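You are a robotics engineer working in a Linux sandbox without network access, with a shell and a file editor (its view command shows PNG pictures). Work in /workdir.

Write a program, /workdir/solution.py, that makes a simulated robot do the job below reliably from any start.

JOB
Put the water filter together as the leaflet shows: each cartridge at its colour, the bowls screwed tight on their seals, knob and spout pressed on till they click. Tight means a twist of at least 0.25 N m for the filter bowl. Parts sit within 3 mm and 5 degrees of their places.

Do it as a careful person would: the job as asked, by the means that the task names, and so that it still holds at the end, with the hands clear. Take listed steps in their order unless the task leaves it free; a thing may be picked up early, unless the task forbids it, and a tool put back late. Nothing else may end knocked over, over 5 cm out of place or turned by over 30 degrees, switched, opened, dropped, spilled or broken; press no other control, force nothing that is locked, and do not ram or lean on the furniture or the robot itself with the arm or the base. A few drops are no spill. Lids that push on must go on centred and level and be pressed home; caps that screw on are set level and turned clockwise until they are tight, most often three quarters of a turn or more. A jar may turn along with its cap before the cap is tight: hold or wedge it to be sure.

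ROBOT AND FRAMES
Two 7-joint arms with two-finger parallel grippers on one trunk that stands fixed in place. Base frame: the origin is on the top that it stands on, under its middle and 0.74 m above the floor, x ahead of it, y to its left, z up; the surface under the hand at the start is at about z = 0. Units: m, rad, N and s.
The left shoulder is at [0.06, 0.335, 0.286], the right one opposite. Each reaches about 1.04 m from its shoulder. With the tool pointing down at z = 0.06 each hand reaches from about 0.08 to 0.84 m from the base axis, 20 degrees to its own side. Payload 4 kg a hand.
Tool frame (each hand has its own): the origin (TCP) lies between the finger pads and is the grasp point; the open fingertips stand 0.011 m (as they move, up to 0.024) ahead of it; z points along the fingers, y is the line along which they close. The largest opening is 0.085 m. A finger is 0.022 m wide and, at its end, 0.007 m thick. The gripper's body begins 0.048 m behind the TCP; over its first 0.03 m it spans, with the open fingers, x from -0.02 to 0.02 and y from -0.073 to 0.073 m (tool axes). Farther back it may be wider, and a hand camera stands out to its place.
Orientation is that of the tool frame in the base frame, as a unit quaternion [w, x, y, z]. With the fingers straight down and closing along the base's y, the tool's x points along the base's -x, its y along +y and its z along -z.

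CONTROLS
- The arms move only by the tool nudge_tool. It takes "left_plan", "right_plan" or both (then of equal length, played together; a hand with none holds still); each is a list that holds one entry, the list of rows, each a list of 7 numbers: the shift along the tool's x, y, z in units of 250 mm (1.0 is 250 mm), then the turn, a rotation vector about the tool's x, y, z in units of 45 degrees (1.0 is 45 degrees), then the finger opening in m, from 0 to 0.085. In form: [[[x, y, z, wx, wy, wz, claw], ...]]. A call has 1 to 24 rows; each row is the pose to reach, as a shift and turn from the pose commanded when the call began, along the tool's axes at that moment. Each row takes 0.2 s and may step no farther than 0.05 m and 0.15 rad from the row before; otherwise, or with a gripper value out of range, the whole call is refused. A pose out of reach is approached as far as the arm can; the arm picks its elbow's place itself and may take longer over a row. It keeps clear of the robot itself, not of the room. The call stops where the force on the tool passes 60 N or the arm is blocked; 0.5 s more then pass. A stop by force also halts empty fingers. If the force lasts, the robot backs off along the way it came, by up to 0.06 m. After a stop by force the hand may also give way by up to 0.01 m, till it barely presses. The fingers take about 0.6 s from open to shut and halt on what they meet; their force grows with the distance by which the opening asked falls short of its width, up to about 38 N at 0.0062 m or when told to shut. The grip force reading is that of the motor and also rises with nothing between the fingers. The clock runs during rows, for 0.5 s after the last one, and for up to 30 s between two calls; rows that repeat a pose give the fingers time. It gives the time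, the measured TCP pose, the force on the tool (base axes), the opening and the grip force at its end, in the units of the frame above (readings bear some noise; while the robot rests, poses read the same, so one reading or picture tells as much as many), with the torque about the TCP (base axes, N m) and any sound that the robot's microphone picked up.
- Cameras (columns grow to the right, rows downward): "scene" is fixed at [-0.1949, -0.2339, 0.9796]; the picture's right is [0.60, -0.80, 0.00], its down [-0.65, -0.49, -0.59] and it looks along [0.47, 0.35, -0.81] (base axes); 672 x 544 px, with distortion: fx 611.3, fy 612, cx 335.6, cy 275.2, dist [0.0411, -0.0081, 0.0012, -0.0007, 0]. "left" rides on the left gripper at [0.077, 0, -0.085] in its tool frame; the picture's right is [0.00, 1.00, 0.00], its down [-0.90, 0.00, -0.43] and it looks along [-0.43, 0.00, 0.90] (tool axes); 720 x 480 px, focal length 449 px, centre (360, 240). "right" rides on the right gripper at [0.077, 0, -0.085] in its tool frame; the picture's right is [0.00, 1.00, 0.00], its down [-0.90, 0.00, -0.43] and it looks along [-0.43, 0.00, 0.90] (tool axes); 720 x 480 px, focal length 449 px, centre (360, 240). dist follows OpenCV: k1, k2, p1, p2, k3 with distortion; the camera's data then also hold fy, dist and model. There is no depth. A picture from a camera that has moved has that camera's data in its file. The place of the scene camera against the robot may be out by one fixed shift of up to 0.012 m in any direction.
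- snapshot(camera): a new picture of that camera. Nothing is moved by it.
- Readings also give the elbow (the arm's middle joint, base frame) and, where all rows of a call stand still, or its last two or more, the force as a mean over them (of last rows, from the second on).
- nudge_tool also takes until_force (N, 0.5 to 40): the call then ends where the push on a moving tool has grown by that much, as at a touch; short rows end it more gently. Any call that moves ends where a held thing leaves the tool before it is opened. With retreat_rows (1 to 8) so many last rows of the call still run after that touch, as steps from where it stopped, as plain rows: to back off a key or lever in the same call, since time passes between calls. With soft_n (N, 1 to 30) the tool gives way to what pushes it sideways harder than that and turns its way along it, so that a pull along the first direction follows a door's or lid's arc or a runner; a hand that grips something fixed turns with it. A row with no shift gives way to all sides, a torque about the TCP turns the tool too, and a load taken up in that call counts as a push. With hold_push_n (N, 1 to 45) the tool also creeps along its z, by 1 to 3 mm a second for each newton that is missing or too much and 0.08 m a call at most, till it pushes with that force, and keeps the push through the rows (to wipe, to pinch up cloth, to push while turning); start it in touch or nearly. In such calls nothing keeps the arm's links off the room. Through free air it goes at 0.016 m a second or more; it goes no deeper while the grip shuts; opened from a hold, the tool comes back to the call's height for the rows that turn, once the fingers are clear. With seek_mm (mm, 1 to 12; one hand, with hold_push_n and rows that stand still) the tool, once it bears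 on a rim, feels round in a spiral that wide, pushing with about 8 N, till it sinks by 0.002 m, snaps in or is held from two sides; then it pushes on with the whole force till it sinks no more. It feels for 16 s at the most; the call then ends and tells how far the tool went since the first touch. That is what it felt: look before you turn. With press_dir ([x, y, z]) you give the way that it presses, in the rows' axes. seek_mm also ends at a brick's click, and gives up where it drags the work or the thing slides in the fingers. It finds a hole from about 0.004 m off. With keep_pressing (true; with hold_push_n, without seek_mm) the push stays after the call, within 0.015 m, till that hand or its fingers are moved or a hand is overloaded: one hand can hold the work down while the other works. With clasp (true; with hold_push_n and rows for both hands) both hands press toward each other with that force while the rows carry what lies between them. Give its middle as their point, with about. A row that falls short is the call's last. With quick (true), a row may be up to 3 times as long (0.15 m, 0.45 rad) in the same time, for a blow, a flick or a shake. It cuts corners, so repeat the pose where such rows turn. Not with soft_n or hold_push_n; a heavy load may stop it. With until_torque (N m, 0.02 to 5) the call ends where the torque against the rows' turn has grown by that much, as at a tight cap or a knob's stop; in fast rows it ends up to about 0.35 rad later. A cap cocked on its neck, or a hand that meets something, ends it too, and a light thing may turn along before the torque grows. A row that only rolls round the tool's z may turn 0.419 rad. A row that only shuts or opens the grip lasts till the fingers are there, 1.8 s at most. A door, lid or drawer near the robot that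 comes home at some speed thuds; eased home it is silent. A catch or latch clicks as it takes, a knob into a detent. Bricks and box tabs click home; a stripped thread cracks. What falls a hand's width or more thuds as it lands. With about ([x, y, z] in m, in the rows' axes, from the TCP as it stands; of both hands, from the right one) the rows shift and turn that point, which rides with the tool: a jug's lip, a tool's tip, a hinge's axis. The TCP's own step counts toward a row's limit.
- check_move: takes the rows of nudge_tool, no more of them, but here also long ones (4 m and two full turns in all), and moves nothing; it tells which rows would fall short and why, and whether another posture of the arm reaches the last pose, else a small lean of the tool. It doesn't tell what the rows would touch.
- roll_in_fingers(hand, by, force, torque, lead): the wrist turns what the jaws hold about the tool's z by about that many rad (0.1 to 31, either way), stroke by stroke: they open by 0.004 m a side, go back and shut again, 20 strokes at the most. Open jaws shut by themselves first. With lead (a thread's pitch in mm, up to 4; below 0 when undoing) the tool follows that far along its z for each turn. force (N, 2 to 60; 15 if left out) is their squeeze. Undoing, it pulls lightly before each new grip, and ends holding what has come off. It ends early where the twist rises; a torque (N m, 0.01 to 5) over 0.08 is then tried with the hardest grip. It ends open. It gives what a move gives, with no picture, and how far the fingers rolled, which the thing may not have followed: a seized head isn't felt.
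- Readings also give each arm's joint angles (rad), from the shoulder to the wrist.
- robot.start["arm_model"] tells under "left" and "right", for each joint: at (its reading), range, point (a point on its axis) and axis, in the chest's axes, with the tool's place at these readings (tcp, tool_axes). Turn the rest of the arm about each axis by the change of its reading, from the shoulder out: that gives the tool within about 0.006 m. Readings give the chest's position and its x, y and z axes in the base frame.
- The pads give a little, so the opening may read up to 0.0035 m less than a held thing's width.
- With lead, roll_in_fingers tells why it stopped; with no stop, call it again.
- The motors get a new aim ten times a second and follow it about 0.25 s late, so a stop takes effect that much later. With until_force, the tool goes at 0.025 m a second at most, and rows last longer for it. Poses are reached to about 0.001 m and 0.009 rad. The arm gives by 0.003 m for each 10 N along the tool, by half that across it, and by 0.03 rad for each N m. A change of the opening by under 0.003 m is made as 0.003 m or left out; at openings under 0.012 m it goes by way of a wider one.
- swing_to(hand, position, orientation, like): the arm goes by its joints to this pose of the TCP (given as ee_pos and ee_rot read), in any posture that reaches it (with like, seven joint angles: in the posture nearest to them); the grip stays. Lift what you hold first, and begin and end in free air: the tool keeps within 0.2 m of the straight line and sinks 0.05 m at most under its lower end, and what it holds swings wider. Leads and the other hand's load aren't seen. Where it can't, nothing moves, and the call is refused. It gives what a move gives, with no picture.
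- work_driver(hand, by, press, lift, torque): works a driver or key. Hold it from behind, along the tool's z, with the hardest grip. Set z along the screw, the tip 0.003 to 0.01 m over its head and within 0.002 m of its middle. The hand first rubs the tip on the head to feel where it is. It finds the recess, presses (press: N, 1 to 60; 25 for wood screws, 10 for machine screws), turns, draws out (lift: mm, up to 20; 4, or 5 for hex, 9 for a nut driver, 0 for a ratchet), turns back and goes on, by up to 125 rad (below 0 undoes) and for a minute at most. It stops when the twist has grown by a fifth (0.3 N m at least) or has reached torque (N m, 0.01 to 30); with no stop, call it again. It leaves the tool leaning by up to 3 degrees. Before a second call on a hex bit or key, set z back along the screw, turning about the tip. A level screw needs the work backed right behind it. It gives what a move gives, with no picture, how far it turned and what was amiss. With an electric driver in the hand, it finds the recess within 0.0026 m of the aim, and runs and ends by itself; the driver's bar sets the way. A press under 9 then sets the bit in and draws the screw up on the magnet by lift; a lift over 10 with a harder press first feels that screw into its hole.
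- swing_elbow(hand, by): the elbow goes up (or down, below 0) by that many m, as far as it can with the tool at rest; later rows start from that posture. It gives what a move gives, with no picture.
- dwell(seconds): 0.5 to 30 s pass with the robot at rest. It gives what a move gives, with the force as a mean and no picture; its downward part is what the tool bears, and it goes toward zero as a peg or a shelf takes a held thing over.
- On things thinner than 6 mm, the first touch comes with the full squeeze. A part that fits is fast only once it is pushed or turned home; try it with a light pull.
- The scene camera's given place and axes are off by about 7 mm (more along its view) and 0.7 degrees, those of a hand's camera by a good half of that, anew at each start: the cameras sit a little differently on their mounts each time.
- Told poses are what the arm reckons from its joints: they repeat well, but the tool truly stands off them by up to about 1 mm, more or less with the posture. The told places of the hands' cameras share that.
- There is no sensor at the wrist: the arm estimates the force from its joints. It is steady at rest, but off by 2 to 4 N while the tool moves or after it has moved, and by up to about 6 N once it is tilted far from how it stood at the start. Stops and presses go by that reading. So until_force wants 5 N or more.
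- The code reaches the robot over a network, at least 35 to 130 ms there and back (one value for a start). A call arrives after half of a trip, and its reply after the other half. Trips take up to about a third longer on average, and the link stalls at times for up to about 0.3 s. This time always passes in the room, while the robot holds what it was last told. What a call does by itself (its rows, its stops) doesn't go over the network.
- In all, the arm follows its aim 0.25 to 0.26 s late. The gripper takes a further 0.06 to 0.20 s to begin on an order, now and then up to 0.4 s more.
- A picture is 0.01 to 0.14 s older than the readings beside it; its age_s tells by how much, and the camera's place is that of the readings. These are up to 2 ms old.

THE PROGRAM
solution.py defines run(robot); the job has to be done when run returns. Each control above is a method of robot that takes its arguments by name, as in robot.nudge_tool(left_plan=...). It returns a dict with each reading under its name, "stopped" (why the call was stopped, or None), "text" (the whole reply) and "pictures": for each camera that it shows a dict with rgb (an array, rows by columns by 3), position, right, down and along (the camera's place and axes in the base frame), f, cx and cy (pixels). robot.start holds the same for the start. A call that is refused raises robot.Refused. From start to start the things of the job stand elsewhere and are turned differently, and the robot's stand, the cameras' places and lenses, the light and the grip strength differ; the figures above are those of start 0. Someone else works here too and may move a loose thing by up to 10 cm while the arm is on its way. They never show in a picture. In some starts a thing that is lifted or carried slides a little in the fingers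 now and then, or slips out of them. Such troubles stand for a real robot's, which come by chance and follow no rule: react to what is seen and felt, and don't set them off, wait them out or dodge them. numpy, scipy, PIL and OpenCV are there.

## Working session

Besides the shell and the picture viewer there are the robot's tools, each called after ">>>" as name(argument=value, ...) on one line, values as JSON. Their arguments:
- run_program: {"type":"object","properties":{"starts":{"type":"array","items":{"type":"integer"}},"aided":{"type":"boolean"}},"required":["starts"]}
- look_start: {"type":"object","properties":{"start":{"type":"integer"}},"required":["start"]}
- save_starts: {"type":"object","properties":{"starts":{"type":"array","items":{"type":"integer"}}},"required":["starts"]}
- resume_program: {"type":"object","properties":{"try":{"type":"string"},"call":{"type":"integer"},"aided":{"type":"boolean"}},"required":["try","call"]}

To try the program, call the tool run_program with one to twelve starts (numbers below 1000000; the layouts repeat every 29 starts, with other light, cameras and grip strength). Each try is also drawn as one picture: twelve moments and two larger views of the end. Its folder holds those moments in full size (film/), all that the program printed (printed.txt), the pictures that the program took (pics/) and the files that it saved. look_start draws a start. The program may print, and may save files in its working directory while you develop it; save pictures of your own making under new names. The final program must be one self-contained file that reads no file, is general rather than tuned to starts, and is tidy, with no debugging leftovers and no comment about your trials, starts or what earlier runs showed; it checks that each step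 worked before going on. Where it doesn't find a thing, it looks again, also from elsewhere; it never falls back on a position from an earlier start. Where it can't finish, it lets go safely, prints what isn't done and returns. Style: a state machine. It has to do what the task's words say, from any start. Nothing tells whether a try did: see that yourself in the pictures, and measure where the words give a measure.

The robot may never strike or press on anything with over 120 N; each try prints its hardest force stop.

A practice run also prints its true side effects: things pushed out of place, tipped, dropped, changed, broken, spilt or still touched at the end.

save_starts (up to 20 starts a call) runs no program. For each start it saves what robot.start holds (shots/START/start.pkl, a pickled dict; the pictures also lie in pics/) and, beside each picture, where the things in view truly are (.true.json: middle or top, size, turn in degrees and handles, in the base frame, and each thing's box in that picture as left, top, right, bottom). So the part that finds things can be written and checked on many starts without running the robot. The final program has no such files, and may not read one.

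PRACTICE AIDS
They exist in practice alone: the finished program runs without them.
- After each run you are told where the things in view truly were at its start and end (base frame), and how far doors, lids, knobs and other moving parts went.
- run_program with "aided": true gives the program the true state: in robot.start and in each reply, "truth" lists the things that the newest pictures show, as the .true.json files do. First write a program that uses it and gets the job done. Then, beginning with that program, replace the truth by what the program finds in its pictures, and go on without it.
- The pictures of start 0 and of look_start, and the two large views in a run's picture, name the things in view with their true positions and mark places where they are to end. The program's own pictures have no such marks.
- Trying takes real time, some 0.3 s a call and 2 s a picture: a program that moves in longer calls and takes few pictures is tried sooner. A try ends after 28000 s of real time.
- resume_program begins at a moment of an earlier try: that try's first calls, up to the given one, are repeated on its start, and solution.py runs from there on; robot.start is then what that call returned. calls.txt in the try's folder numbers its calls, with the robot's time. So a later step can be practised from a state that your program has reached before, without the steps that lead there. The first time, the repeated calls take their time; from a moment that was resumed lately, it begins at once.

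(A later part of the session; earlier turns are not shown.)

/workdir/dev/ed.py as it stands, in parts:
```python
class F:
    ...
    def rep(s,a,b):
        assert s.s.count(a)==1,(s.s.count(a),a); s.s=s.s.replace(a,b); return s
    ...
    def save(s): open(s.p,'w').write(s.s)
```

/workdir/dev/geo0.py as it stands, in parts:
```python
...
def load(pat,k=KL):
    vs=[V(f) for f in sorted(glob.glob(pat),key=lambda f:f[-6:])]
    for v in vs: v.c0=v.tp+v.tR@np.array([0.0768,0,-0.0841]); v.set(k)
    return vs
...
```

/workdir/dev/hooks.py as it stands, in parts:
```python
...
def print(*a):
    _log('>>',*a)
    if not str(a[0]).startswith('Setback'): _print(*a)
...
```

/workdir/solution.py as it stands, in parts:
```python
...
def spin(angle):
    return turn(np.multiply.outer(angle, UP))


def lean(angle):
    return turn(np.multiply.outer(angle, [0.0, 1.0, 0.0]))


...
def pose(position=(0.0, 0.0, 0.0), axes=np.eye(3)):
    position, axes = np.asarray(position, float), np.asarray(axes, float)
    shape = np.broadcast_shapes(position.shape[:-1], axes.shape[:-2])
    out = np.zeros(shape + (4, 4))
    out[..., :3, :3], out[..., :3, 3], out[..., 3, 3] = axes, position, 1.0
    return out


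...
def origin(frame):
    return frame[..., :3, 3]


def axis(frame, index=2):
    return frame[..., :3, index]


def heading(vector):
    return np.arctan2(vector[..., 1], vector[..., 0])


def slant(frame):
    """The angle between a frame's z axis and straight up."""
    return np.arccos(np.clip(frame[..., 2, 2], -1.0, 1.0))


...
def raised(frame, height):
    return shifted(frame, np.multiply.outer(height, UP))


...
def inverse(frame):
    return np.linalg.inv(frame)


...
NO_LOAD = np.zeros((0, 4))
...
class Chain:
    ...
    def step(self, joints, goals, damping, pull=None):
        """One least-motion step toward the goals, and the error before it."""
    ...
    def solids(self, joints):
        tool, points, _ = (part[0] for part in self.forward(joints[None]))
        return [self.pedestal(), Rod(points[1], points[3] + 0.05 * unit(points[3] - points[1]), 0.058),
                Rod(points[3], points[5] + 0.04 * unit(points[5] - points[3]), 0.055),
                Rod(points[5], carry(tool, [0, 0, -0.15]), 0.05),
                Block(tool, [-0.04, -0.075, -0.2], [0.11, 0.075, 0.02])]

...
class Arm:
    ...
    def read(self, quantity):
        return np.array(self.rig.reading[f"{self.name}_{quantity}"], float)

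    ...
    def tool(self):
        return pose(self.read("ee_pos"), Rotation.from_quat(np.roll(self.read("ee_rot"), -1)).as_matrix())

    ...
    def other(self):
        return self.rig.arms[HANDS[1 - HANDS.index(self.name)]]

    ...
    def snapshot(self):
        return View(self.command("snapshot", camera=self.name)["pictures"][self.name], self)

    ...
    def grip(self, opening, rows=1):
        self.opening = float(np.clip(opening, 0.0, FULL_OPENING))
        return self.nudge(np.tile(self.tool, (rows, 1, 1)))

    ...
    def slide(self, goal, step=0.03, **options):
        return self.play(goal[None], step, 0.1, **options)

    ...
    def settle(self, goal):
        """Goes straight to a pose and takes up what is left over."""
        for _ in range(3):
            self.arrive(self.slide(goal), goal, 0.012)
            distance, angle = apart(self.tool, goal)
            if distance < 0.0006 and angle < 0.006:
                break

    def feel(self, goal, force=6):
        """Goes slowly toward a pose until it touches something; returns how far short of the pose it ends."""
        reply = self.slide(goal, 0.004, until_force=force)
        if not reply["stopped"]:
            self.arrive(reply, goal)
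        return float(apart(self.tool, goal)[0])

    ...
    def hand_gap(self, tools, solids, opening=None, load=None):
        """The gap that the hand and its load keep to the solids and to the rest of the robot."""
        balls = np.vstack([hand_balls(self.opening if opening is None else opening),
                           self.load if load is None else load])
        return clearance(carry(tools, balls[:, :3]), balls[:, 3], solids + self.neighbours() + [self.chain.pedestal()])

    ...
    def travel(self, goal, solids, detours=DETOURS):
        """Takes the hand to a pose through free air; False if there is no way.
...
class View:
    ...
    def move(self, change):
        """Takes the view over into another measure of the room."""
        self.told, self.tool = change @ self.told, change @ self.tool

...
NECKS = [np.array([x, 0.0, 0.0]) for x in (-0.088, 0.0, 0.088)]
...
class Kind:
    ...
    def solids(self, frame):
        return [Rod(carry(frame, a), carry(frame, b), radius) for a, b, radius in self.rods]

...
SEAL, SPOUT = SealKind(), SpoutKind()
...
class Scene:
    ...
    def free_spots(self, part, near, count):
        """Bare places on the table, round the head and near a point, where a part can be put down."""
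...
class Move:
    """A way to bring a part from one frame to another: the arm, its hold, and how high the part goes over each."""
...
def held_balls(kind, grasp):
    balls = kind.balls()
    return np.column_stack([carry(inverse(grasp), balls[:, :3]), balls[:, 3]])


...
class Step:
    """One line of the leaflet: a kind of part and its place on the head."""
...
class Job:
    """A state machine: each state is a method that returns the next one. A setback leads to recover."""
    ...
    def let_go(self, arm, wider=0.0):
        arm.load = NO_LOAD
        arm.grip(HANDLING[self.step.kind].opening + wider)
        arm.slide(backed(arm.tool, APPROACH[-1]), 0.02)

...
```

```bash
cd /workdir && cat src/50_scene.py; ls runs | tail -30; cat dev/hooks.py
```

```text
# ---------------------------------------------------------------- what is known of the table

SURE, LIKELY = 0.6, 0.43
ELBOW_ROOM = 0.1


class Part:
    """One part: where it is (None while it is lost), whether it sits on the head, and how often it has given trouble."""

    def __init__(self, kind):
        self.kind, self.frame, self.seated, self.troubles = kind, None, False, 0

    @property
    def middle(self):
        return carry(self.frame, self.kind.middle)


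class Scene:
    """The things on the table. Hints are places at which a lost part may be, with their merit and its kind."""

    def __init__(self, rig):
        self.rig, self.hints = rig, []
        self.head = self.leaflet = self.board = None
        self.parts = [Part(kind) for kind in [SEAL] * 3 + list(CARTRIDGES.values()) + [BOWL] * 3 + [KNOB, SPOUT]]
        self.spout = self.parts[-1]

    def lose(self, part, place=None):
        self.hints.append((1.0, part.kind, part.middle if place is None else place))
        part.frame, part.seated = None, False

    def lost(self):
        return [part for part in self.parts if part.frame is None]

    def wall(self):
        """Whatever may stand behind the leaflet."""
        shoulders = carry(inverse(self.head), [arm.chain.shoulder for arm in self.rig.arms.values()])
        back = max(carry(inverse(self.head), origin(self.leaflet))[1] + 0.12, shoulders[:, 1].max() + ELBOW_ROOM)
        return Block(self.head, [-1.0, back, 0.0], [1.0, back + 0.5, 1.2])

    def unknown_room(self):
        """Before the table is seen: the space above it, and a wall on every side at which no arm shows that there is none."""
        arms = self.rig.arms.values()
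        beside = max(arm.chain.shoulder[1] for arm in arms) + ELBOW_ROOM
        walls = [Block(pose(axes=spin(bearing)), [distance, -1.0, 0.0], [distance + 0.5, 1.0, 1.2])
                 for bearing, distance in ((0.0, 0.68), (np.pi / 2, beside), (-np.pi / 2, beside))]
        return [Block(pose(), [0.1, -1.0, 0.0], [1.2, 1.0, 0.28])] + [
            wall for wall in walls if all(min(arm.hand_gap(arm.tool, [wall]), arm.link_gap(arm.joints, [wall])) > -0.015
                                          for arm in arms)]

    def solids(self, without=None):
        """All that the arms have to keep clear of."""
        if self.leaflet is None:
            return self.unknown_room()
        solids = [TABLE, self.wall()] + head_solids(self.head) + leaflet_solids(self.leaflet)
        solids += [] if self.board is None else board_solids(self.board)
        for part in self.parts:
            if part is not without and part.frame is not None:
                solids += part.kind.solids(part.frame)
            elif part is not without:
                solids.append(Block(pose(), [-0.1, -1.0, 0.0], [1.2, 1.0, 0.06 + part.kind.length]))
        return solids

    def clutter(self, part, on_head=False):
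        """What could hide a part in a picture, or pass for it."""
        on_head = on_head or part.kind is SEAL or part.frame is not None and self.over_head(part.middle)
        others = [other for other in self.parts if other is not part and other.frame is not None and other.kind is not SEAL]
        return (leaflet_solids(self.leaflet) + ([] if on_head else head_solids(self.head))
                + [solid for other in others for solid in other.kind.solids(other.frame)])

    def over_head(self, point):
        return head_solids(self.head)[0].distance(point * [1, 1, 0]) < 0.005

    def on_boss(self, seal):
        """Whether a seal lies flat round one of the board's bosses."""
        return slant(seal) < 0.14 and min(norm(carry(inverse(self.board), origin(seal)) - boss - SHOULDER * UP)
                                          for boss in BOSSES) < 0.005

    def in_holder(self, spout):
        """Whether the spout's stem is in the holder, be it only a little way."""
        offset = carry(inverse(self.board), origin(spout)) - HOLDER
        return slant(spout) < 0.5 and norm(offset[:2]) < 0.015 and offset[2] < 0.04

    def borne(self, seal):
        """A seal's frame, lifted out of whatever it lies on."""
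        frames, balls = raised(seal, np.arange(0.0, 0.005, 0.0005)), SEAL.balls()
        gaps = clearance(carry(frames, balls[:, :3]), balls[:, 3], [TABLE] + board_solids(self.board) + head_solids(self.head))
        return frames[np.argmax(gaps > -0.0012)]

    def update(self, views, bar=SURE):
        """Forgets the loose parts that are gone from their places in the views, and takes in those that show."""
        for part in self.parts:
            if part.frame is not None and not part.seated:
                self.follow(part, views)
        kinds = dict.fromkeys(part.kind for part in self.lost() if part.kind is not SPOUT or self.board is not None)
        found = [(merit, kind, frame) for kind in kinds for merit, frame in self.finds(kind, views) if merit > LIKELY]
        for merit, kind, frame in sorted(found, key=lambda item: -item[0]):
            waiting = [part for part in self.lost() if part.kind is kind]
            if waiting and not self.taken(kind, frame):
                if merit > bar:
                    waiting[0].frame = frame
                else:
                    self.hints.append((merit, kind, carry(frame, kind.middle)))
        if self.board is None:
            self.take_in_board(views)

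    def follow(self, part, views):
        kind, clutter = part.kind, self.clutter(part)
        views = [view for view in views if in_sight(view, kind, part.frame, clutter) > 0.8]
        upright_spout = kind is SPOUT and slant(part.frame) < 0.5
        if views and not upright_spout and (before := likeness(views, kind, part.frame, clutter)) < 0.7:
            merit, frame = appraise(views, kind, part.frame, clutter)
            if merit < LIKELY:
                self.lose(part)
            elif likeness(views, kind, frame, clutter) > before + 0.15:
                part.frame = frame

    def finds(self, kind, views):
        """The merits and the frames of all that looks like such a part on the table."""
        clutter, cells = self.clutter(Part(kind), on_head=kind.layer != "grey"), self.cells()
        starts = rough_poses(views, kind, clutter)
        if kind is KNOB and self.board is not None:
            for floor, top in ((DECK, head_solids(self.head)[0]), (BOARD_TOP, board_solids(self.board)[0])):
                starts += [start for start in rough_poses(views, kind, clutter, floor)
                           if top.distance(carry(start, kind.middle) * [1, 1, 0]) < 0.002]
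        if kind is SPOUT:
            for upright in (self.board @ IN_HOLDER, self.head @ pose(SOCKET + HANDLING[SPOUT].home * UP)):
                starts += list(upright @ SPINS[::2])
        found = [(merit, frame) for merit, frame in candidates(views, kind, starts, clutter)
                 if norm((cells - carry(frame, kind.middle))[:, :2]).min() < 0.06]
        return [or_leaning(views, kind, merit, frame, clutter) if 0.3 < merit < SURE else (merit, frame)
                for merit, frame in found]

    def taken(self, kind, frame):
        """Whether a known part of the same colour already fills that place."""
        return any(norm(part.middle - carry(frame, kind.middle)) < max(kind.radius, part.kind.radius) + 0.012
                   or clearance(carry(frame, kind.core), 0.0, part.kind.solids(part.frame)) < -0.005
                   for part in self.parts if part.frame is not None and part.kind.layer == kind.layer)

    def doubt(self):
        """A lost part may have been taken for another of its colour, so those count as lost too."""
        layers = {part.kind.layer for part in self.lost()}
        for part in self.parts:
            if part.frame is not None and not part.seated and part.kind.layer in layers and part.kind not in (SEAL, SPOUT):
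                self.lose(part)

    def take_in_board(self, views):
        """The spout first stands in its holder on the board, under the seals."""
        self.board = find_board(views, [part.frame for part in self.parts if part.kind is SEAL and part.frame is not None])
        if self.board is not None:
            self.spout.frame = self.board @ IN_HOLDER

    def follow_board(self, views):
        """The light board is easily shifted, and the spout goes with it."""
        clutter = self.clutter(Part(BOWL))
        board, share = fit_board(views, self.board, clutter)
        if share < 0.6:
            board, share = fit_board(views, self.board, clutter, reach=0.016)
        if share > 0.55:
            if self.in_holder(self.spout.frame):
                self.spout.frame = board @ inverse(self.board) @ self.spout.frame
            self.board = board

    def cells(self):
        """Places all over the table at which a part could be."""
        x, y = np.meshgrid(np.arange(-0.48, 0.67, 0.06), np.arange(-0.48, 0.4, 0.06))
        cells = carry(self.head, np.column_stack([x.ravel(), y.ravel(), np.full(x.size, 0.03)]))
        reach = np.min([norm(cells - arm.chain.shoulder) for arm in self.rig.arms.values()], axis=0)
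        return cells[(reach < 1.04) & (cells[:, 0] > -0.06) & (self.wall().distance(cells) > 0)]

    def free_spots(self, part, near, count):
        """Bare places on the table, round the head and near a point, where a part can be put down."""
        x, y = np.meshgrid(np.arange(-0.3, 0.46, 0.04), np.arange(-0.24, 0.13, 0.04))
        spots = carry(self.head, np.column_stack([x.ravel(), y.ravel(), 0 * x.ravel()]))
        solids = self.solids(part)[1:] + MAST + [arm.chain.pedestal() for arm in self.rig.arms.values()]
        needed = 0.03 + part.kind.length / 2
        gap = clearance(spots[:, None] + 0.02 * UP, 0.0, solids, care=needed + 0.03)
        chosen = []
        for i in np.argsort(0.1 * (norm(spots - origin(self.head)) + norm(spots - near)) - gap):
            if gap[i] > needed and spots[i, 0] > 0.15 and all(norm(spots[i] - spot) > 0.1 for spot in chosen):
                chosen.append(spots[i])
        return chosen[:count]

039_start214
039_start215
039_start216
039_start217
039_start218
039_start219
039_start220
040_start238
040_start239
040_start240
040_start241
040_start242
040_start243
040_start248
040_start249
040_start252
040_start256
040_start261
040_start277
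041_start239
042_start239
043_start239
044_start239
045_start243
046_start239
047_start239
048_start239
049_start239
050_start239
051_start239

# ======== development hooks
import pickle as _pk, functools as _ft, time as _tm, traceback as _tb
_S={'n':0,'truth':[],'job':None,'state':'','meta':[]}
_LOG=open('log.txt','w')
def _log(*a): _print('%6.1f'%_S['job'].rig.reading['clock'],*a,flush=True,file=_LOG)
import builtins as _b
_print=_b.print
def print(*a):
    _log('>>',*a)
    if not str(a[0]).startswith('Setback'): _print(*a)
def _mm(v,d=1): return (np.asarray(v)*1000).round(d).tolist()
def _err(kind,frame):
    c=carry(frame,[0.0285,0,0.0755] if kind is SPOUT else kind.middle)
    tt=[t for t in _S['truth'] if kind.name in t['name']]
    if not tt: return 'at %s tilt %.0f'%(_mm(c,0),np.degrees(slant(frame)))
    t=min(tt,key=lambda t:norm(c-t['centre']))
    s='err %s tilt %.0f/%s'%(_mm(c-t['centre']),np.degrees(slant(frame)),t['tilt'])
    if kind is BOWL and 60<t['tilt']<120: s+=' yawerr %.0f'%np.degrees(wrap(heading(axis(frame))-np.radians(t['yaw']-90)))
    if kind is SPOUT: s+=' yawerr %.0f'%np.degrees(wrap(heading(axis(frame,0))-np.radians(t['yaw']-90)))
    return s
_cmd=Arm.command
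def _command(self,control,**k):
    r=_cmd(self,control,**k)
    if control=='snapshot':
        _S['truth']=r.get('truth') or []; p=r['pictures'][self.name]; j=_S['job']
        _S['meta'].append(dict(hand=self.name,pic={a:b for a,b in p.items() if a!='rgb'},truth=_S['truth'],state=_S['state'],lens=self.lens,step=j.step and j.step.name,
            grasp=j.move and j.move.grasp,heads={a.name:h for a,h in j.heads.items()},leaflet=j.scene.leaflet,board=j.scene.board,parts=[(q.kind.name,q.frame,q.seated) for q in j.scene.parts],
            last={a:b for a,b in self.rig.reading.items() if a not in('pictures','text','truth','arm_model')}))
        _pk.dump(_S['meta'],open('meta.pkl','wb'))
    elif control=='swing_to': _S['swings']=_S.get('swings',0)+1; _log('   swing',r['stopped'] or '')
    elif control=='roll_in_fingers': _log('  roll',r.get('fingers rolled'),r.get('stopped'),'z',_mm(self.tool[2,3]),r.get('heard',''))
    elif control=='nudge_tool':
        if 'hold_push_n' in k: _log('  push',k['hold_push_n'],'z',_mm(self.tool[2,3]),r[self.name+'_contact_force'],r.get('heard',''),r['stopped'] or '')
        elif r.get('heard') or 'out of reach' in r['text'] or (r['stopped'] and 'as much as' not in r['stopped']): _log('  !!',r.get('heard',''),r['stopped'],'reach' if 'out of reach' in r['text'] else '')
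    elif control=='check_move' and 'fall short' in r['text']: _log('  check_move:',r['text'][:160].replace('\n',' '))
    return r
Arm.command=_command
def _wrap(name):
    f=getattr(Job,name)
    @_ft.wraps(f)
    def g(self):
        _S['job']=self; _S['state']=name; t=_tm.process_time()
        if name not in('choose',): _log(name,'[%s]'%(self.step and self.step.name) if name in('examine','screw','snap_on') else '','#%d'%len(_S['meta']))
        r=f(self)
        if name in('take_stock','look_closer'):
            for a in self.arms: _log('  ',a.name,'head',_mm(origin(self.heads[a])),np.degrees(heading(axis(self.heads[a],0))).round(2),'lens',_mm(origin(a.lens)),_mm(turn_vector(a.lens[:3,:3])))
        if name in('take_stock','search'): _log('   lost',[p.kind.name for p in self.scene.lost()])
        if name=='take_stock' and 'ONLY' in globals(): self.steps=[q for q in self.steps if ONLY(q)]
        if name=='examine' and self.step.part.frame is not None: _log('  ',_err(self.step.kind,self.step.part.frame))
        if name=='plan':
            m=self.move; _log('  ',m.arm.name,'hold',_mm(origin(m.grasp),0),'tilt %.0f'%np.degrees(np.arctan2(-m.grasp[0,2],-m.grasp[2,2])),'on head' if self.on_head(m.target) else 'STAGING %s'%_mm(origin(m.target),0),'cpu %.1f'%(_tm.process_time()-t))
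        if name=='pick': _log('   width',self.move.arm.width,self.move.arm.squeeze)
        return r
    setattr(Job,name,g)
for _n in ('survey','take_stock','look_closer','search','choose','examine','loosen','plan','pick','bring','lower','check','screw','unscrew','snap_on','recover','finish'): _wrap(_n)
_fih=fit_in_hand
def fit_in_hand(views,tool,kind,frame):
    r=_fih(views,tool,kind,frame); _log('   hand',[v.arm.name[0] for v in views],'expected',_err(kind,frame),'fitted',_err(kind,r)); return r
_feel=Arm.feel
def _f(self,goal,*a,**k):
    r=_feel(self,goal,*a,**k); _log('   feel short %.1f z %.1f'%(r*1000,self.tool[2,3]*1000)); return r
Arm.feel=_f
_refit=refit
def refit(views,kind,frame,reach,*a,**k):
    r=_refit(views,kind,frame,reach,*a,**k)
    if reach<0.0065: _log('   refit',len(views),'share %.2f moved %.1f'%(r[1],1000*norm(origin(r[0])-origin(frame))),_err(kind,r[0]))
    return r
_sits=sits
def sits(view,kind,home,solids):
    global fit
    f0=fit
    def g(*a,**k):
        r=f0(*a,**k); _log('   sits share %.2f moved %.1f %.1f'%(r[1],1000*apart(r[0],a[2])[0],np.degrees(apart(r[0],a[2])[1])),'home',_err(kind,home)); return r
    fit=g
    try: return _sits(view,kind,home,solids)
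    finally: fit=f0
_measure=measure
def measure(views,kind,frame,solids):
    r=_measure(views,kind,frame,solids); _log('   measure',len(views),'%.2f'%r[0],'' if r[2] else 'UNSURE'); return r
_hangs=hangs
def hangs(view,board,height):
    global fit_board
    f0=fit_board; q=[]
    def g(*a,**k):
        r=f0(*a,**k); q.append(round(float(r[1]),2)); return r
    fit_board=g
    try: r=_hangs(view,board,height)
    finally: fit_board=f0
    _log('   hangs',r,q,[(t['centre'],t['tilt']) for t in _S['truth'] if 'board' in t['name']]); return r
_lose=Scene.lose
def lose(self,part,place=None):
    _log('   LOSE',part.kind.name,_err(part.kind,part.frame) if part.frame is not None else ''); _lose(self,part,place)
Scene.lose=lose
_run=run
def run(robot):
    import os; _print(os.getcwd(),file=_LOG)
    _pk.dump({k:v for k,v in robot.start.items() if k!='pictures'},open('start.pkl','wb'))
    try: _run(robot)
    except Exception: _log(_tb.format_exc()); _print('CRASH',_tb.format_exc()[-300:])
    _print('setbacks',_S['job'].setbacks)
_off=offset_from
def offset_from(view,kind,frame,solids):
    r=_off(view,kind,frame,solids); _log('   offset',None if r is None else _mm(r),_err(kind,shifted(frame,0 if r is None else r))); return r
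```

```bash
cd /workdir && cat > dev/x_rel.py <<'EOF'

def run(robot):
    import pickle
    robot.start['arm_model']=pickle.load(open('/workdir/runs/040_start239/start.pkl','rb'))['arm_model']
    j=Job(robot); arm=j.rig.arms['right']; arm.opening=0.0; T=arm.tool
    x=pickle.load(open('/workdir/runs/040_start239/meta.pkl','rb'))[30]
    j.step=Step('s',SEAL,NECKS[1]); j.move=Move(arm,x['grasp'],None,0,T@inverse(x['grasp']),0)
    sc=j.scene; sc.head=x['heads']['right']; sc.leaflet=x['leaflet']; sc.board=x['board']
    for p,(n,f,s) in zip(sc.parts,x['parts']): p.frame,p.seated=f,s
    part=min((p for p in sc.parts if p.kind is SEAL and not p.seated),key=lambda p:-slant(p.frame)); j.step.part=part
    arm.other.parked=True
    def snap(t):
        p=robot.snapshot(camera='right')
        print(t,(origin(arm.tool)*1000).round(1),arm.width,arm.read('contact_force'),[(q['centre'],q['tilt']) for q in p['truth'] if 'seal' in q['name']])
    g=j.grips
    def grips(a):
        r=g(a); snap('grips %s'%r); return r
    j.grips=grips
    j.let_go(arm)
    if not j.grips(arm): return
    arm.load=held_balls(SEAL,j.move.grasp)
    held=arm.tool@inverse(j.move.grasp)
    spot=sc.free_spots(part,origin(held),8)[0]; print(spot)
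    for tip in (0.1,0.2,0.3,0.4):
        frame=pose(spot,spin(heading(axis(held,0))))@pose([SEAL.WALL,0,0],lean(-tip))@pose([-SEAL.WALL,0,0])
        goal=frame@j.move.grasp
        print(arm.travel(raised(goal,0.04),sc.solids(part)))
        arm.settle(raised(goal,0.06*tip+0.002)); arm.load=NO_LOAD; arm.grip(0.022); snap('open')
        print('short',arm.feel(raised(goal,-0.004))); snap('down')
        arm.slide(raised(arm.tool,0.04),0.02)
        if not j.grips(arm): return
EOF
cat src/[0-9]*.py dev/x_rel.py > solution.py; python - <<'EOF'
import pickle
x=pickle.load(open('/workdir/runs/040_start239/meta.pkl','rb'))[30]
print(x.keys()); print(x['heads'].keys()); print([(n,None if f is None else f[:3,3].round(3),s) for n,f,s in x['parts']])
EOF
```

```text
dict_keys(['hand', 'pic', 'truth', 'state', 'lens', 'step', 'grasp', 'heads', 'leaflet', 'board', 'parts', 'last'])
dict_keys(['left', 'right'])
[('seal', array([0.394, 0.14 , 0.048]), np.True_), ('seal', array([0.396, 0.229, 0.033]), np.True_), ('seal', array([0.2  , 0.263, 0.019]), False), ('white cartridge', array([0.374, 0.331, 0.   ]), False), ('green cartridge', array([0.305, 0.457, 0.   ]), False), ('black cartridge', array([0.108, 0.251, 0.   ]), False), ('bowl', array([ 0.268, -0.169,  0.026]), False), ('bowl', array([ 0.481, -0.239,  0.019]), False), ('bowl', array([ 0.399, -0.22 ,  0.028]), False), ('knob', array([ 0.182, -0.066,  0.   ]), False), ('spout', array([0.268, 0.04 , 0.012]), False)]
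```

>>> resume_program(try="040_start239", call=182, aided=true)

```text
start 239: the program ran to its end; ended at 370 s after 4 calls; force stops 0; side effects: none; picture: runs/052_start239/film.png
truly, at the start (base frame, m): rubber seal middle [0.199, 0.261, 0.023], turned -73.0 degrees; white cartridge middle [0.376, 0.329, 0.052], turned -126.0 degrees; rubber seal middle [0.223, 0.185, 0.023], turned -73.0 degrees; green cartridge middle [0.306, 0.456, 0.052], turned -162.0 degrees; rubber seal middle [0.246, 0.108, 0.023], turned -73.0 degrees; black cartridge middle [0.107, 0.252, 0.052], turned -118.0 degrees; filter bowl middle [0.221, -0.154, 0.028], turned 71.0 degrees; filter bowl middle [0.526, -0.27, 0.028], turned 55.0 degrees; filter bowl middle [0.39, -0.273, 0.028], turned -12.0 degrees; spout middle [0.277, 0.009, 0.086], turned 17.0 degrees; tap knob middle [0.181, -0.068, 0.013], turned -82.0 degrees; leaflet middle [0.629, 0.124, 0.133], turned -79.0 degrees; parts board middle [0.232, 0.154, 0.016], turned -73.0 degrees
truly, at the end (base frame, m): rubber seal middle [0.2, 0.262, 0.023], turned -73.0 degrees; white cartridge middle [0.376, 0.329, 0.052], turned -126.0 degrees; rubber seal middle [0.395, 0.228, 0.037], turned -133.0 degrees; green cartridge middle [0.306, 0.456, 0.052], turned -162.0 degrees; rubber seal middle [0.395, 0.139, 0.037], turned -68.0 degrees; black cartridge middle [0.107, 0.252, 0.052], turned -118.0 degrees; filter bowl middle [0.221, -0.154, 0.028], turned 71.0 degrees; filter bowl middle [0.39, -0.273, 0.028], turned -12.0 degrees; spout middle [0.277, 0.009, 0.086], turned 17.0 degrees; tap knob middle [0.181, -0.068, 0.013], turned -82.0 degrees; parts board middle [0.232, 0.155, 0.016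], turned -73.0 degrees; leaflet middle [0.629, 0.124, 0.133], turned -79.0 degrees
grips False [373.7 128.1 134.5] 0.0 [ 0.7  0.7 -1.1] [([0.2, 0.262, 0.023], 0), ([0.395, 0.228, 0.037], 0), ([0.395, 0.139, 0.037], 0)]
```

```bash
cd /workdir && sed -n 178,188p runs/040_start239/calls.txt | cut -c1-330; echo; tail -5 runs/052_start239/calls.txt | cut -c1-330; for n in 041 042 043 044 046 047 048 049 050 051; do echo == $n; cut -c1-200 runs/${n}_start239/printed.txt; done
```

```text
178 361.6 s snapshot
179 362.5 s nudge_tool
180 363.4 s nudge_tool
181 364.2 s nudge_tool
182 366.5 s nudge_tool
183 367.7 s nudge_tool
184 368.9 s nudge_tool
185 372.1 s swing_to
186 374.9 s swing_to
187 377.6 s swing_to
188 377.8 s check_move

182 366.5 s nudge_tool
183 367.5 s nudge_tool
184 368.8 s nudge_tool
185 370.0 s nudge_tool
186 370.2 s snapshot
== 041
{'right_ee_pos': [0.3727, 0.1283, 0.0746], 'right_ee_rot': [-0.013, 0.503, 0.864, -0.003], 'right_contact_force': [1.4, -0.7, 0.9], 'right_torque': [0.1, 0.42, 0.23], 'right_grip_width': 0.0072, 'righ
Traceback (most recent call last):
  File "solution.py", line 9, in run
    snap('touch')
    ~~~~^^^^^^^^^
  File "solution.py", line 8, in snap
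    print(t,p['right_ee_pos'],p['right_grip_width'],p['right_contact_force'],[(q['centre'],q['tilt']) for q in p['truth']+s['truth'] if 'seal' in q['name']])
            ~^^^^^^^^^^^^^^^^
KeyError: 'right_ee_pos'
== 042
{'right_ee_pos': [0.3727, 0.1283, 0.0746], 'right_ee_rot': [-0.013, 0.503, 0.864, -0.003], 'right_contact_force': [1.4, -0.7, 0.9], 'right_torque': [0.1, 0.42, 0.23], 'right_grip_width': 0.0072, 'righ
touch [([0.2, 0.262, 0.023], 0), ([0.395, 0.228, 0.037], 0), ([0.395, 0.141, 0.051], 6), ([0.2, 0.262, 0.023], 0), ([0.395, 0.228, 0.037], 0), ([0.395, 0.141, 0.051], 6)]
clock: 367.9
left_ee_pos: [0.1135, 0.6456, 0.4797]
left_ee_rot: [-0.001, 0.765, 0.644, -0.001]
left_contact_force: [-0.5, 0.1, 0.2]
left_mean force: [-0.47, 0.05, 0.25]
left_torque: [0.15, 0.11, 0.0]
left_grip_width: 0.0852
left_finger_force: 0.1
left_joint angles: [-1.204, 0.035, 0.215, 1.271, -0.007, 1.838, 0.016]
left_elbow: [0.0611, 0.3469, 0.7058]
right_ee_pos: [0.3724, 0.1281, 0.075]
right_e
open [([0.2, 0.262, 0.023], 0), ([0.395, 0.228, 0.037], 0), ([0.4, 0.144, 0.052], 6), ([0.2, 0.262, 0.023], 0), ([0.395, 0.228, 0.037], 0), ([0.4, 0.144, 0.052], 6)]
None [0.3728, 0.1283, 0.0897]
back [([0.2, 0.262, 0.023], 0), ([0.395, 0.228, 0.037], 0), ([0.402, 0.145, 0.067], 4), ([0.2, 0.262, 0.023], 0), ([0.395, 0.228, 0.037], 0), ([0.402, 0.145, 0.067], 4)]
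None [0.3734, 0.1278, 0.1044]
back [([0.2, 0.262, 0.023], 0), ([0.395, 0.228, 0.037], 0), ([0.402, 0.144, 0.081], 4), ([0.2, 0.262, 0.023], 0), ([0.395, 0.228, 0.037], 0), ([0.402, 0.144, 0.082], 4)]
None [0.3736, 0.1276, 0.1193]
back [([0.2, 0.262, 0.023], 0), ([0.395, 0.228, 0.037], 0), ([0.402, 0.144, 0.097], 4), ([0.2, 0.262, 0.023], 0), ([0.395, 0.228, 0.037], 0), ([0.402, 0.144, 0.097], 4)]
None [0.3744, 0.1276, 0.1346]
back [([0.2, 0.262, 0.023], 0), ([0.395, 0.228, 0.037], 0), ([0.403, 0.144, 0.112], 4), ([0.2, 0.262, 0.023], 0), ([0.395, 0.228, 0.037], 0), ([0.403, 0.145, 0.112], 4)]
== 043
open12 [372.8 128.4  74.7] 0.012 [2.5 0.3 0. ] [([0.397, 0.143, 0.052], 4)]
regrip [372.8 128.4  74.7] 0.0072 [ 2.2  0.3 -0.5] [([0.395, 0.141, 0.052], 4)]
open [372.3 128.1  74.8] 0.022 [ 0.6 -0.5  0.7] [([0.4, 0.144, 0.052], 5)]
down4 [373.3 128.7  74. ] 0.022 [ 0.5 -0.4  4.7] [([0.399, 0.144, 0.051], 7)]
up10 [372.5 128.2  81.1] 0.022 [1.2 0.2 0. ] [([0.401, 0.145, 0.059], 2)]
regrip [372.6 128.2  80.5] 0.0072 [ 2.  -0.5 -0.2] [([0.394, 0.141, 0.058], 4)]
open [372.6 128.2  80.6] 0.022 [ 2.  -0.5 -0.2] [([0.401, 0.145, 0.058], 3)]
up40 [372.1 128.2 115.6] 0.022 [ 1.8 -0.4  0.2] [([0.401, 0.145, 0.093], 3)]
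== 044
tilted [376.3 130.3  75.5] 0.0072 [3.4 1.3 1.1] [([0.395, 0.141, 0.048], 14)]
open [374.3 129.2  75.3] 0.022 [ 0.7 -1.4  2.1] [([0.394, 0.14, 0.037], 0)]
up [375.5 130.2  94.7] 0.022 [1.8 2.5 0.2] [([0.394, 0.14, 0.037], 0)]
== 046
grips True [373.7 128.3 134.8] 0.0072 [ 0.7  0.8 -1. ] [([0.396, 0.141, 0.112], 4)]
grips True [386.  134.5 133.3] 0.0072 [1.6 1.2 0.5] [([0.405, 0.146, 0.107], 11)]
grips True [389.6 135.8 133. ] 0.0068 [ 1.4  0.7 -0.8] [([0.407, 0.146, 0.106], 13)]
== 047
tipped [372.7 128.3  74.6] 0.0072 [ 1.4 -0.7  0.9] [([0.395, 0.141, 0.051], 6)]
open [372.3 128.1  74.9] 0.022 [ 0.2 -1.1  1.2] [([0.4, 0.144, 0.052], 6)]
grips True [374.1 128.  134.7] 0.0072 [0.2 1.5 0.2] [([0.396, 0.141, 0.112], 4)]
tipped [376.  130.1  75.5] 0.0072 [ 2.2 -1.   2.6] [([0.395, 0.141, 0.049], 12)]
open [375.7 129.7  75.6] 0.022 [ 1.3 -2.   3.8] [([0.398, 0.142, 0.048], 17)]
grips True [385.3 134.4 133.6] 0.0072 [1.2 0.4 0.3] [([0.404, 0.145, 0.108], 11)]
tipped [376.8 130.7  75.7] 0.0068 [ 1.2 -0.7  2. ] [([0.395, 0.141, 0.049], 14)]
open [376.1 130.6  76. ] 0.022 [ 0.4 -1.9  4. ] [([0.397, 0.142, 0.047], 21)]
grips True [388.7 136.4 132.6] 0.0072 [0.8 0.3 0.2] [([0.407, 0.147, 0.106], 13)]
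tipped [378.2 131.2  76. ] 0.0072 [ 1.6 -1.4  4.4] [([0.395, 0.141, 0.048], 16)]
open [377.1 130.5  76.6] 0.022 [-0.7 -1.7  2.6] [([0.396, 0.142, 0.047], 22)]
== 048
grips True [374.2 127.8 135. ] 0.0072 [-0.1  1.   0.1] [([0.396, 0.141, 0.112], 4)]
tipped [376.4 129.8  75.7] 0.0072 [1.6 0.8 2. ] [([0.395, 0.141, 0.049], 13)]
open [376.  129.6  75.9] 0.0176 [ 0.5 -0.2  4. ] [([0.398, 0.143, 0.048], 14)]
side 0.004 [376.2 130.5  75.2] 0.018 [ 2.2 -4.9  5.4] [([0.397, 0.143, 0.048], 16)]
side 0.008 [377.  131.4  75. ] 0.018 [  6.4 -13.    6.7] [([0.397, 0.142, 0.048], 17)]
side -0.008 [375.5 130.2  75.3] 0.018 [ 1.6 -4.6  5.2] [([0.397, 0.142, 0.048], 14)]
side 0.0 [375.4 130.4  75.2] 0.018 [ 1.6 -4.2  4.5] [([0.397, 0.142, 0.048], 14)]
grips False [383.4 135.4 132. ] 0.0 [ 1.4 -0.1  0.2] [([0.396, 0.139, 0.037], 0)]
== 049
grips True [374.2 127.8 135. ] 0.0072 [-0.1  1.   0.1] [([0.396, 0.141, 0.112], 4)]
tipped [378.4 130.8  75.2] 0.0072 [2.1 0.6 1.4] [([0.397, 0.142, 0.049], 12)]
open [376.4 130.   74.2] 0.0284 [-1.3 -1.1  3. ] [([0.396, 0.142, 0.048], 23)]
grips False [387.  134.8 133.3] 0.0 [ 1.1  2.3 -1. ] [([0.4, 0.146, 0.047], 22)]
== 050
grips True [373.7 128.3 134.8] 0.0072 [ 0.7  0.8 -1. ] [([0.396, 0.141, 0.112], 4)]
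grips True [386.8 134.8 133.4] 0.0072 [ 0.5  0.8 -1.3] [([0.406, 0.146, 0.108], 11)]
grips True [387.4 134.8 133.5] 0.0072 [ 1.1  0.2 -0.2] [([0.407, 0.146, 0.109], 8)]
grips True [386.5 134.9 132.7] 0.0072 [ 0.6  0.4 -0.7] [([0.406, 0.146, 0.109], 7)]
grips True [387.2 135.5 132.8] 0.0072 [ 0.3  0.5 -0.1] [([0.406, 0.146, 0.109], 6)]
== 051
beside [330.3 103.9  75.1] 0.03 [ 0.8  0.3 -0.5] [([0.362, 0.124, 0.045], 20)]
in 1 [332.1 105.5  75.6] 0.03 [0.5 0.1 0.2] [([0.362, 0.124, 0.045], 20)]
in 2 [334.6 106.1  75.6] 0.03 [ 1.8 -0.5  0.4] [([0.362, 0.124, 0.045], 20)]
in 3 [337.  108.5  75.7] 0.03 [2.2 0.5 0.9] [([0.362, 0.124, 0.045], 20)]
in 4 [338.8 108.6  75.7] 0.03 [1.9 0.4 0.5] [([0.362, 0.124, 0.045], 20)]
in 5 [341.3 110.7  75.8] 0.03 [ 1.   0.4 -1.1] [([0.362, 0.124, 0.045], 20)]
in 6 [343.1 111.8  75.6] 0.03 [ 1.1  0.6 -1.1] [([0.362, 0.124, 0.045], 20)]
in 7 [346.3 112.7  75.8] 0.03 [1.1 0.4 0.8] [([0.362, 0.124, 0.045], 20)]
grips False [345.5 112.3 115.5] 0.0 [3.3 0.2 0.4] [([0.362, 0.124, 0.045], 20)]
```

```bash
cd /workdir && sed -i 's/^    j.let_go(arm)$/    j.let_go(arm,0.005)/' dev/x_rel.py && cat src/[0-9]*.py dev/x_rel.py > solution.py
```

```text
(no output)
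```

>>> resume_program(try="040_start239", call=182, aided=true)

```text
start 239: the program crashed; ended at 373 s after 7 calls; force stops 0; side effects: wf seal2 is still touched; picture: runs/053_start239/film.png
truly, at the start (base frame, m): rubber seal middle [0.199, 0.261, 0.023], turned -73.0 degrees; white cartridge middle [0.376, 0.329, 0.052], turned -126.0 degrees; rubber seal middle [0.223, 0.185, 0.023], turned -73.0 degrees; green cartridge middle [0.306, 0.456, 0.052], turned -162.0 degrees; rubber seal middle [0.246, 0.108, 0.023], turned -73.0 degrees; black cartridge middle [0.107, 0.252, 0.052], turned -118.0 degrees; filter bowl middle [0.221, -0.154, 0.028], turned 71.0 degrees; filter bowl middle [0.526, -0.27, 0.028], turned 55.0 degrees; filter bowl middle [0.39, -0.273, 0.028], turned -12.0 degrees; spout middle [0.277, 0.009, 0.086], turned 17.0 degrees; tap knob middle [0.181, -0.068, 0.013], turned -82.0 degrees; leaflet middle [0.629, 0.124, 0.133], turned -79.0 degrees; parts board middle [0.232, 0.154, 0.016], turned -73.0 degrees
truly, at the end (base frame, m): rubber seal middle [0.2, 0.262, 0.023], turned -73.0 degrees; white cartridge middle [0.376, 0.329, 0.052], turned -126.0 degrees; rubber seal middle [0.395, 0.228, 0.037], turned -133.0 degrees; green cartridge middle [0.306, 0.456, 0.052], turned -162.0 degrees; rubber seal middle [0.474, 0.121, 0.035], turned -73.0 degrees; black cartridge middle [0.107, 0.252, 0.052], turned -118.0 degrees; filter bowl middle [0.221, -0.154, 0.028], turned 71.0 degrees; filter bowl middle [0.526, -0.27, 0.028], turned 55.0 degrees; filter bowl middle [0.39, -0.273, 0.028], turned -12.0 degrees; spout middle [0.277, 0.009, 0.086], turned 17.0 degrees; tap knob middle [0.181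, -0.068, 0.013], turned -82.0 degrees; leaflet middle [0.629, 0.124, 0.133], turned -79.0 degrees; parts board middle [0.232, 0.155, 0.016], turned -73.0 degrees
grips True [374.2 127.8 135. ] 0.0072 [-0.1  1.   0.1] [([0.2, 0.262, 0.023], 0), ([0.395, 0.228, 0.037], 0), ([0.396, 0.141, 0.112], 4)]
[0.47401762 0.12049785 0.00049596]
True
Traceback (most recent call last):
  File "solution.py", line 2248, in run
    arm.settle(raised(goal,0.06*tip+0.002)); arm.load=NO_LOAD; arm.grip(0.022); snap('open')
    ~~~~~~~~~~^^^^^^^^^^^^^^^^^^^^^^^^^^^^^
  File "solution.py", line 424, in settle
    self.arrive(self.slide(goal), goal, 0.012)
    ~~~~~~~~~~~^^^^^^^^^^^^^^^^^^^^^^^^^^^^^^^
  File "solution.py", line 441, in arrive
    raise Setback(f"the {self.name} hand fell short by {distance:.3f} m and {angle:.2f} rad")
<run_path>.Setback: the right hand fell short by 0.025 m and 0.01 rad
```

```bash
cd /workdir && tail -4 runs/053_start239/calls.txt; cat > /tmp/a.py <<'EOF'
import pickle,sys
sys.path.insert(0,'/workdir')
import numpy as np
src=open('/workdir/solution.py').read()
exec(src)
st=pickle.load(open('/workdir/runs/040_start239/start.pkl','rb'))
print(st['arm_model']['right']['range'])
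EOF
python /tmp/a.py; ls runs/053_start239 runs/053_start239/film
```

```text
186 370.5 s snapshot
187 370.8 s check_move
188 372.0 s nudge_tool
189 373.0 s nudge_tool
[[-3.05433, 3.05433], [-2.19911, 2.19911], [-3.05433, 3.05433], [0.03491, 2.53073], [-3.05433, 3.05433], [-2.04204, 2.04204], [-3.05433, 3.05433]]
runs/053_start239:
calls.txt
film
film.png
pics
printed.txt
solution.py

runs/053_start239/film:
00_364s.png
01_364s.png
02_364s.png
03_364s.png
04_364s.png
05_364s.png
06_373s.png
07_373s.png
08_373s.png
09_373s.png
10_373s.png
11_373s.png
```

View /workdir/runs/053_start239/film.png

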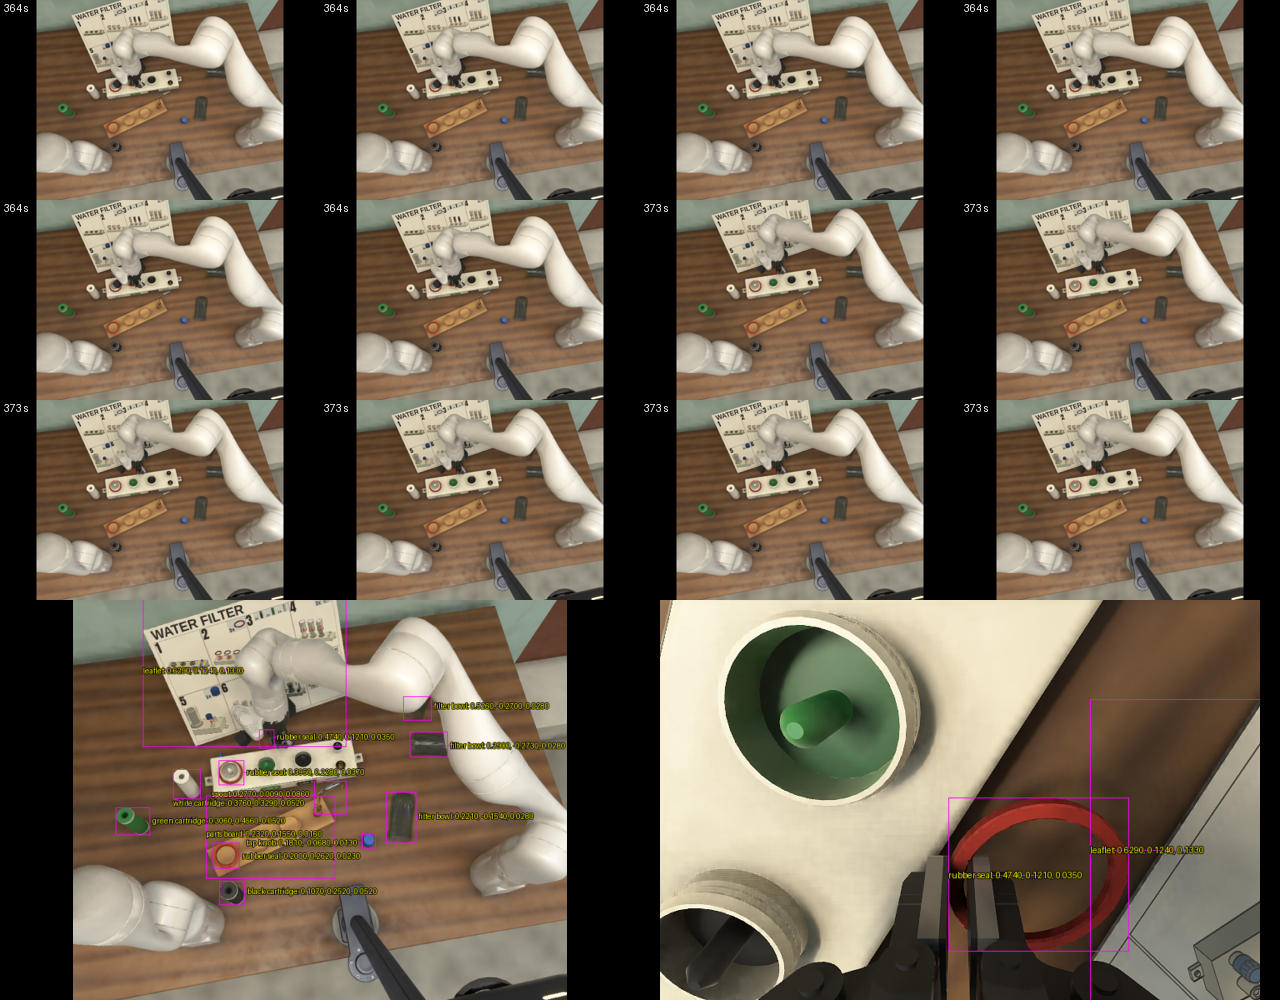

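```bash
cd /workdir/dev && cat ed.py && PYTHONPATH=. python - <<'EOF'
from ed import F
F('50').rep("needed = 0.03 + part.kind.length / 2","needed = 0.03 + max(part.kind.length / 2, part.kind.radius)").save()
EOF
cd /workdir && cat src/[0-9]*.py dev/x_rel.py > solution.py
```

```text
class F:
    def __init__(s,n): import glob; s.p=glob.glob('/workdir/src/%s*'%n)[0]; s.s=open(s.p).read()
    def rep(s,a,b):
        assert s.s.count(a)==1,(s.s.count(a),a); s.s=s.s.replace(a,b); return s
    def cut(s,a,b,new):
        assert s.s.count(a)==1,(s.s.count(a),a); i=s.s.index(a); j=s.s.index(b,i) if b else len(s.s); s.s=s.s[:i]+new+s.s[j:]; return s
    def save(s): open(s.p,'w').write(s.s)
```

>>> resume_program(try="040_start239", call=182, aided=true)

```text
start 239: the program crashed; ended at 373 s after 5 calls; force stops 0; side effects: wf seal2 is still touched; picture: runs/054_start239/film.png
truly, at the start (base frame, m): rubber seal middle [0.199, 0.261, 0.023], turned -73.0 degrees; white cartridge middle [0.376, 0.329, 0.052], turned -126.0 degrees; rubber seal middle [0.223, 0.185, 0.023], turned -73.0 degrees; green cartridge middle [0.306, 0.456, 0.052], turned -162.0 degrees; rubber seal middle [0.246, 0.108, 0.023], turned -73.0 degrees; black cartridge middle [0.107, 0.252, 0.052], turned -118.0 degrees; filter bowl middle [0.221, -0.154, 0.028], turned 71.0 degrees; filter bowl middle [0.526, -0.27, 0.028], turned 55.0 degrees; filter bowl middle [0.39, -0.273, 0.028], turned -12.0 degrees; spout middle [0.277, 0.009, 0.086], turned 17.0 degrees; tap knob middle [0.181, -0.068, 0.013], turned -82.0 degrees; leaflet middle [0.629, 0.124, 0.133], turned -79.0 degrees; parts board middle [0.232, 0.154, 0.016], turned -73.0 degrees
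truly, at the end (base frame, m): rubber seal middle [0.2, 0.262, 0.023], turned -73.0 degrees; white cartridge middle [0.376, 0.329, 0.052], turned -126.0 degrees; rubber seal middle [0.395, 0.228, 0.037], turned -133.0 degrees; green cartridge middle [0.306, 0.456, 0.052], turned -162.0 degrees; rubber seal middle [0.447, 0.314, 0.044], turned -73.0 degrees; black cartridge middle [0.107, 0.252, 0.052], turned -118.0 degrees; filter bowl middle [0.221, -0.154, 0.028], turned 71.0 degrees; filter bowl middle [0.526, -0.27, 0.028], turned 55.0 degrees; filter bowl middle [0.39, -0.273, 0.028], turned -12.0 degrees; spout middle [0.277, 0.009, 0.086], turned 17.0 degrees; tap knob middle [0.181, -0.068, 0.013], turned -82.0 degrees; parts board middle [0.232, 0.155, 0.016], turned -73.0 degrees; leaflet middle [0.629, 0.124, 0.133], turned -79.0 degrees
grips True [374.2 127.8 135. ] 0.0072 [-0.1  1.   0.1] [([0.2, 0.262, 0.023], 0), ([0.395, 0.228, 0.037], 0), ([0.396, 0.141, 0.112], 4)]
[0.47345017 0.40049728 0.00049596]
False
Traceback (most recent call last):
  File "solution.py", line 2248, in run
    arm.settle(raised(goal,0.06*tip+0.002)); arm.load=NO_LOAD; arm.grip(0.022); snap('open')
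    ~~~~~~~~~~^^^^^^^^^^^^^^^^^^^^^^^^^^^^^
  File "solution.py", line 424, in settle
    self.arrive(self.slide(goal), goal, 0.012)
    ~~~~~~~~~~~^^^^^^^^^^^^^^^^^^^^^^^^^^^^^^^
  File "solution.py", line 441, in arrive
    raise Setback(f"the {self.name} hand fell short by {distance:.3f} m and {angle:.2f} rad")
<run_path>.Setback: the right hand fell short by 0.098 m and 0.01 rad
```

```bash
cd /workdir && python - <<'EOF'
s=open('dev/x_rel.py').read()
i=s.index("    spot=sc.free_spots")
s=s[:i]+'''    spots=sc.free_spots(part,origin(held),8); solids=sc.solids(part)
    for tip in (0.1,0.2,0.3,0.4):
        for spot in spots:
            frame=pose(spot,spin(heading(axis(held,0))))@pose([SEAL.WALL,0,0],lean(-tip))@pose([-SEAL.WALL,0,0])
            goal=frame@j.move.grasp
            if arm.hand_gap(goal,solids[1:],0.03,NO_LOAD)>0.008 and arm.travel(raised(goal,0.05),solids): break
        print(spot)
        arm.settle(raised(goal,0.06*tip+0.002)); arm.load=NO_LOAD; arm.grip(0.022); snap('open')
        print('short',arm.feel(raised(goal,-0.004))); snap('down')
        arm.slide(raised(arm.tool,0.04),0.02)
        if not j.grips(arm): return
'''
open('dev/x_rel.py','w').write(s)
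EOF
cat src/[0-9]*.py dev/x_rel.py > solution.py
```

```text
(no output)
```

>>> resume_program(try="040_start239", call=182, aided=true)

```text
start 239: the program ran to its end; ended at 382 s after 16 calls; force stops 0; side effects: none; picture: runs/055_start239/film.png
truly, at the start (base frame, m): rubber seal middle [0.199, 0.261, 0.023], turned -73.0 degrees; white cartridge middle [0.376, 0.329, 0.052], turned -126.0 degrees; rubber seal middle [0.223, 0.185, 0.023], turned -73.0 degrees; green cartridge middle [0.306, 0.456, 0.052], turned -162.0 degrees; rubber seal middle [0.246, 0.108, 0.023], turned -73.0 degrees; black cartridge middle [0.107, 0.252, 0.052], turned -118.0 degrees; filter bowl middle [0.221, -0.154, 0.028], turned 71.0 degrees; filter bowl middle [0.526, -0.27, 0.028], turned 55.0 degrees; filter bowl middle [0.39, -0.273, 0.028], turned -12.0 degrees; spout middle [0.277, 0.009, 0.086], turned 17.0 degrees; tap knob middle [0.181, -0.068, 0.013], turned -82.0 degrees; leaflet middle [0.629, 0.124, 0.133], turned -79.0 degrees; parts board middle [0.232, 0.154, 0.016], turned -73.0 degrees
truly, at the end (base frame, m): rubber seal middle [0.2, 0.262, 0.023], turned -73.0 degrees; white cartridge middle [0.376, 0.329, 0.052], turned -126.0 degrees; rubber seal middle [0.395, 0.228, 0.037], turned -133.0 degrees; green cartridge middle [0.306, 0.456, 0.052], turned -162.0 degrees; rubber seal middle [0.16, 0.044, 0.003], turned -74.0 degrees; black cartridge middle [0.107, 0.252, 0.052], turned -118.0 degrees; filter bowl middle [0.221, -0.154, 0.028], turned 71.0 degrees; filter bowl middle [0.526, -0.27, 0.028], turned 55.0 degrees; filter bowl middle [0.39, -0.273, 0.028], turned -12.0 degrees; spout middle [0.277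, 0.009, 0.086], turned 17.0 degrees; tap knob middle [0.181, -0.068, 0.013], turned -82.0 degrees; parts board middle [0.232, 0.155, 0.016], turned -73.0 degrees
grips True [374.2 127.8 135. ] 0.0072 [-0.1  1.   0.1] [([0.2, 0.262, 0.023], 0), ([0.395, 0.228, 0.037], 0), ([0.396, 0.141, 0.112], 4)]
[0.15418041 0.0398495  0.00049596]
open [131.9  27.   33.8] 0.022 [ 1.8  0.2 -0.4] [([0.2, 0.262, 0.023], 0), ([0.395, 0.228, 0.037], 0), ([0.16, 0.044, 0.011], 3)]
short 0.003634431681905935
down [131.6  28.5  24.8] 0.022 [ 1.1  1.7 -0.6] [([0.2, 0.262, 0.023], 0), ([0.395, 0.228, 0.037], 0), ([0.16, 0.045, 0.003], 0)]
grips False [131.8  28.2  64.9] 0.0 [ 2.1  0.8 -0.2] [([0.2, 0.262, 0.023], 0), ([0.395, 0.228, 0.037], 0), ([0.16, 0.044, 0.003], 0)]
```

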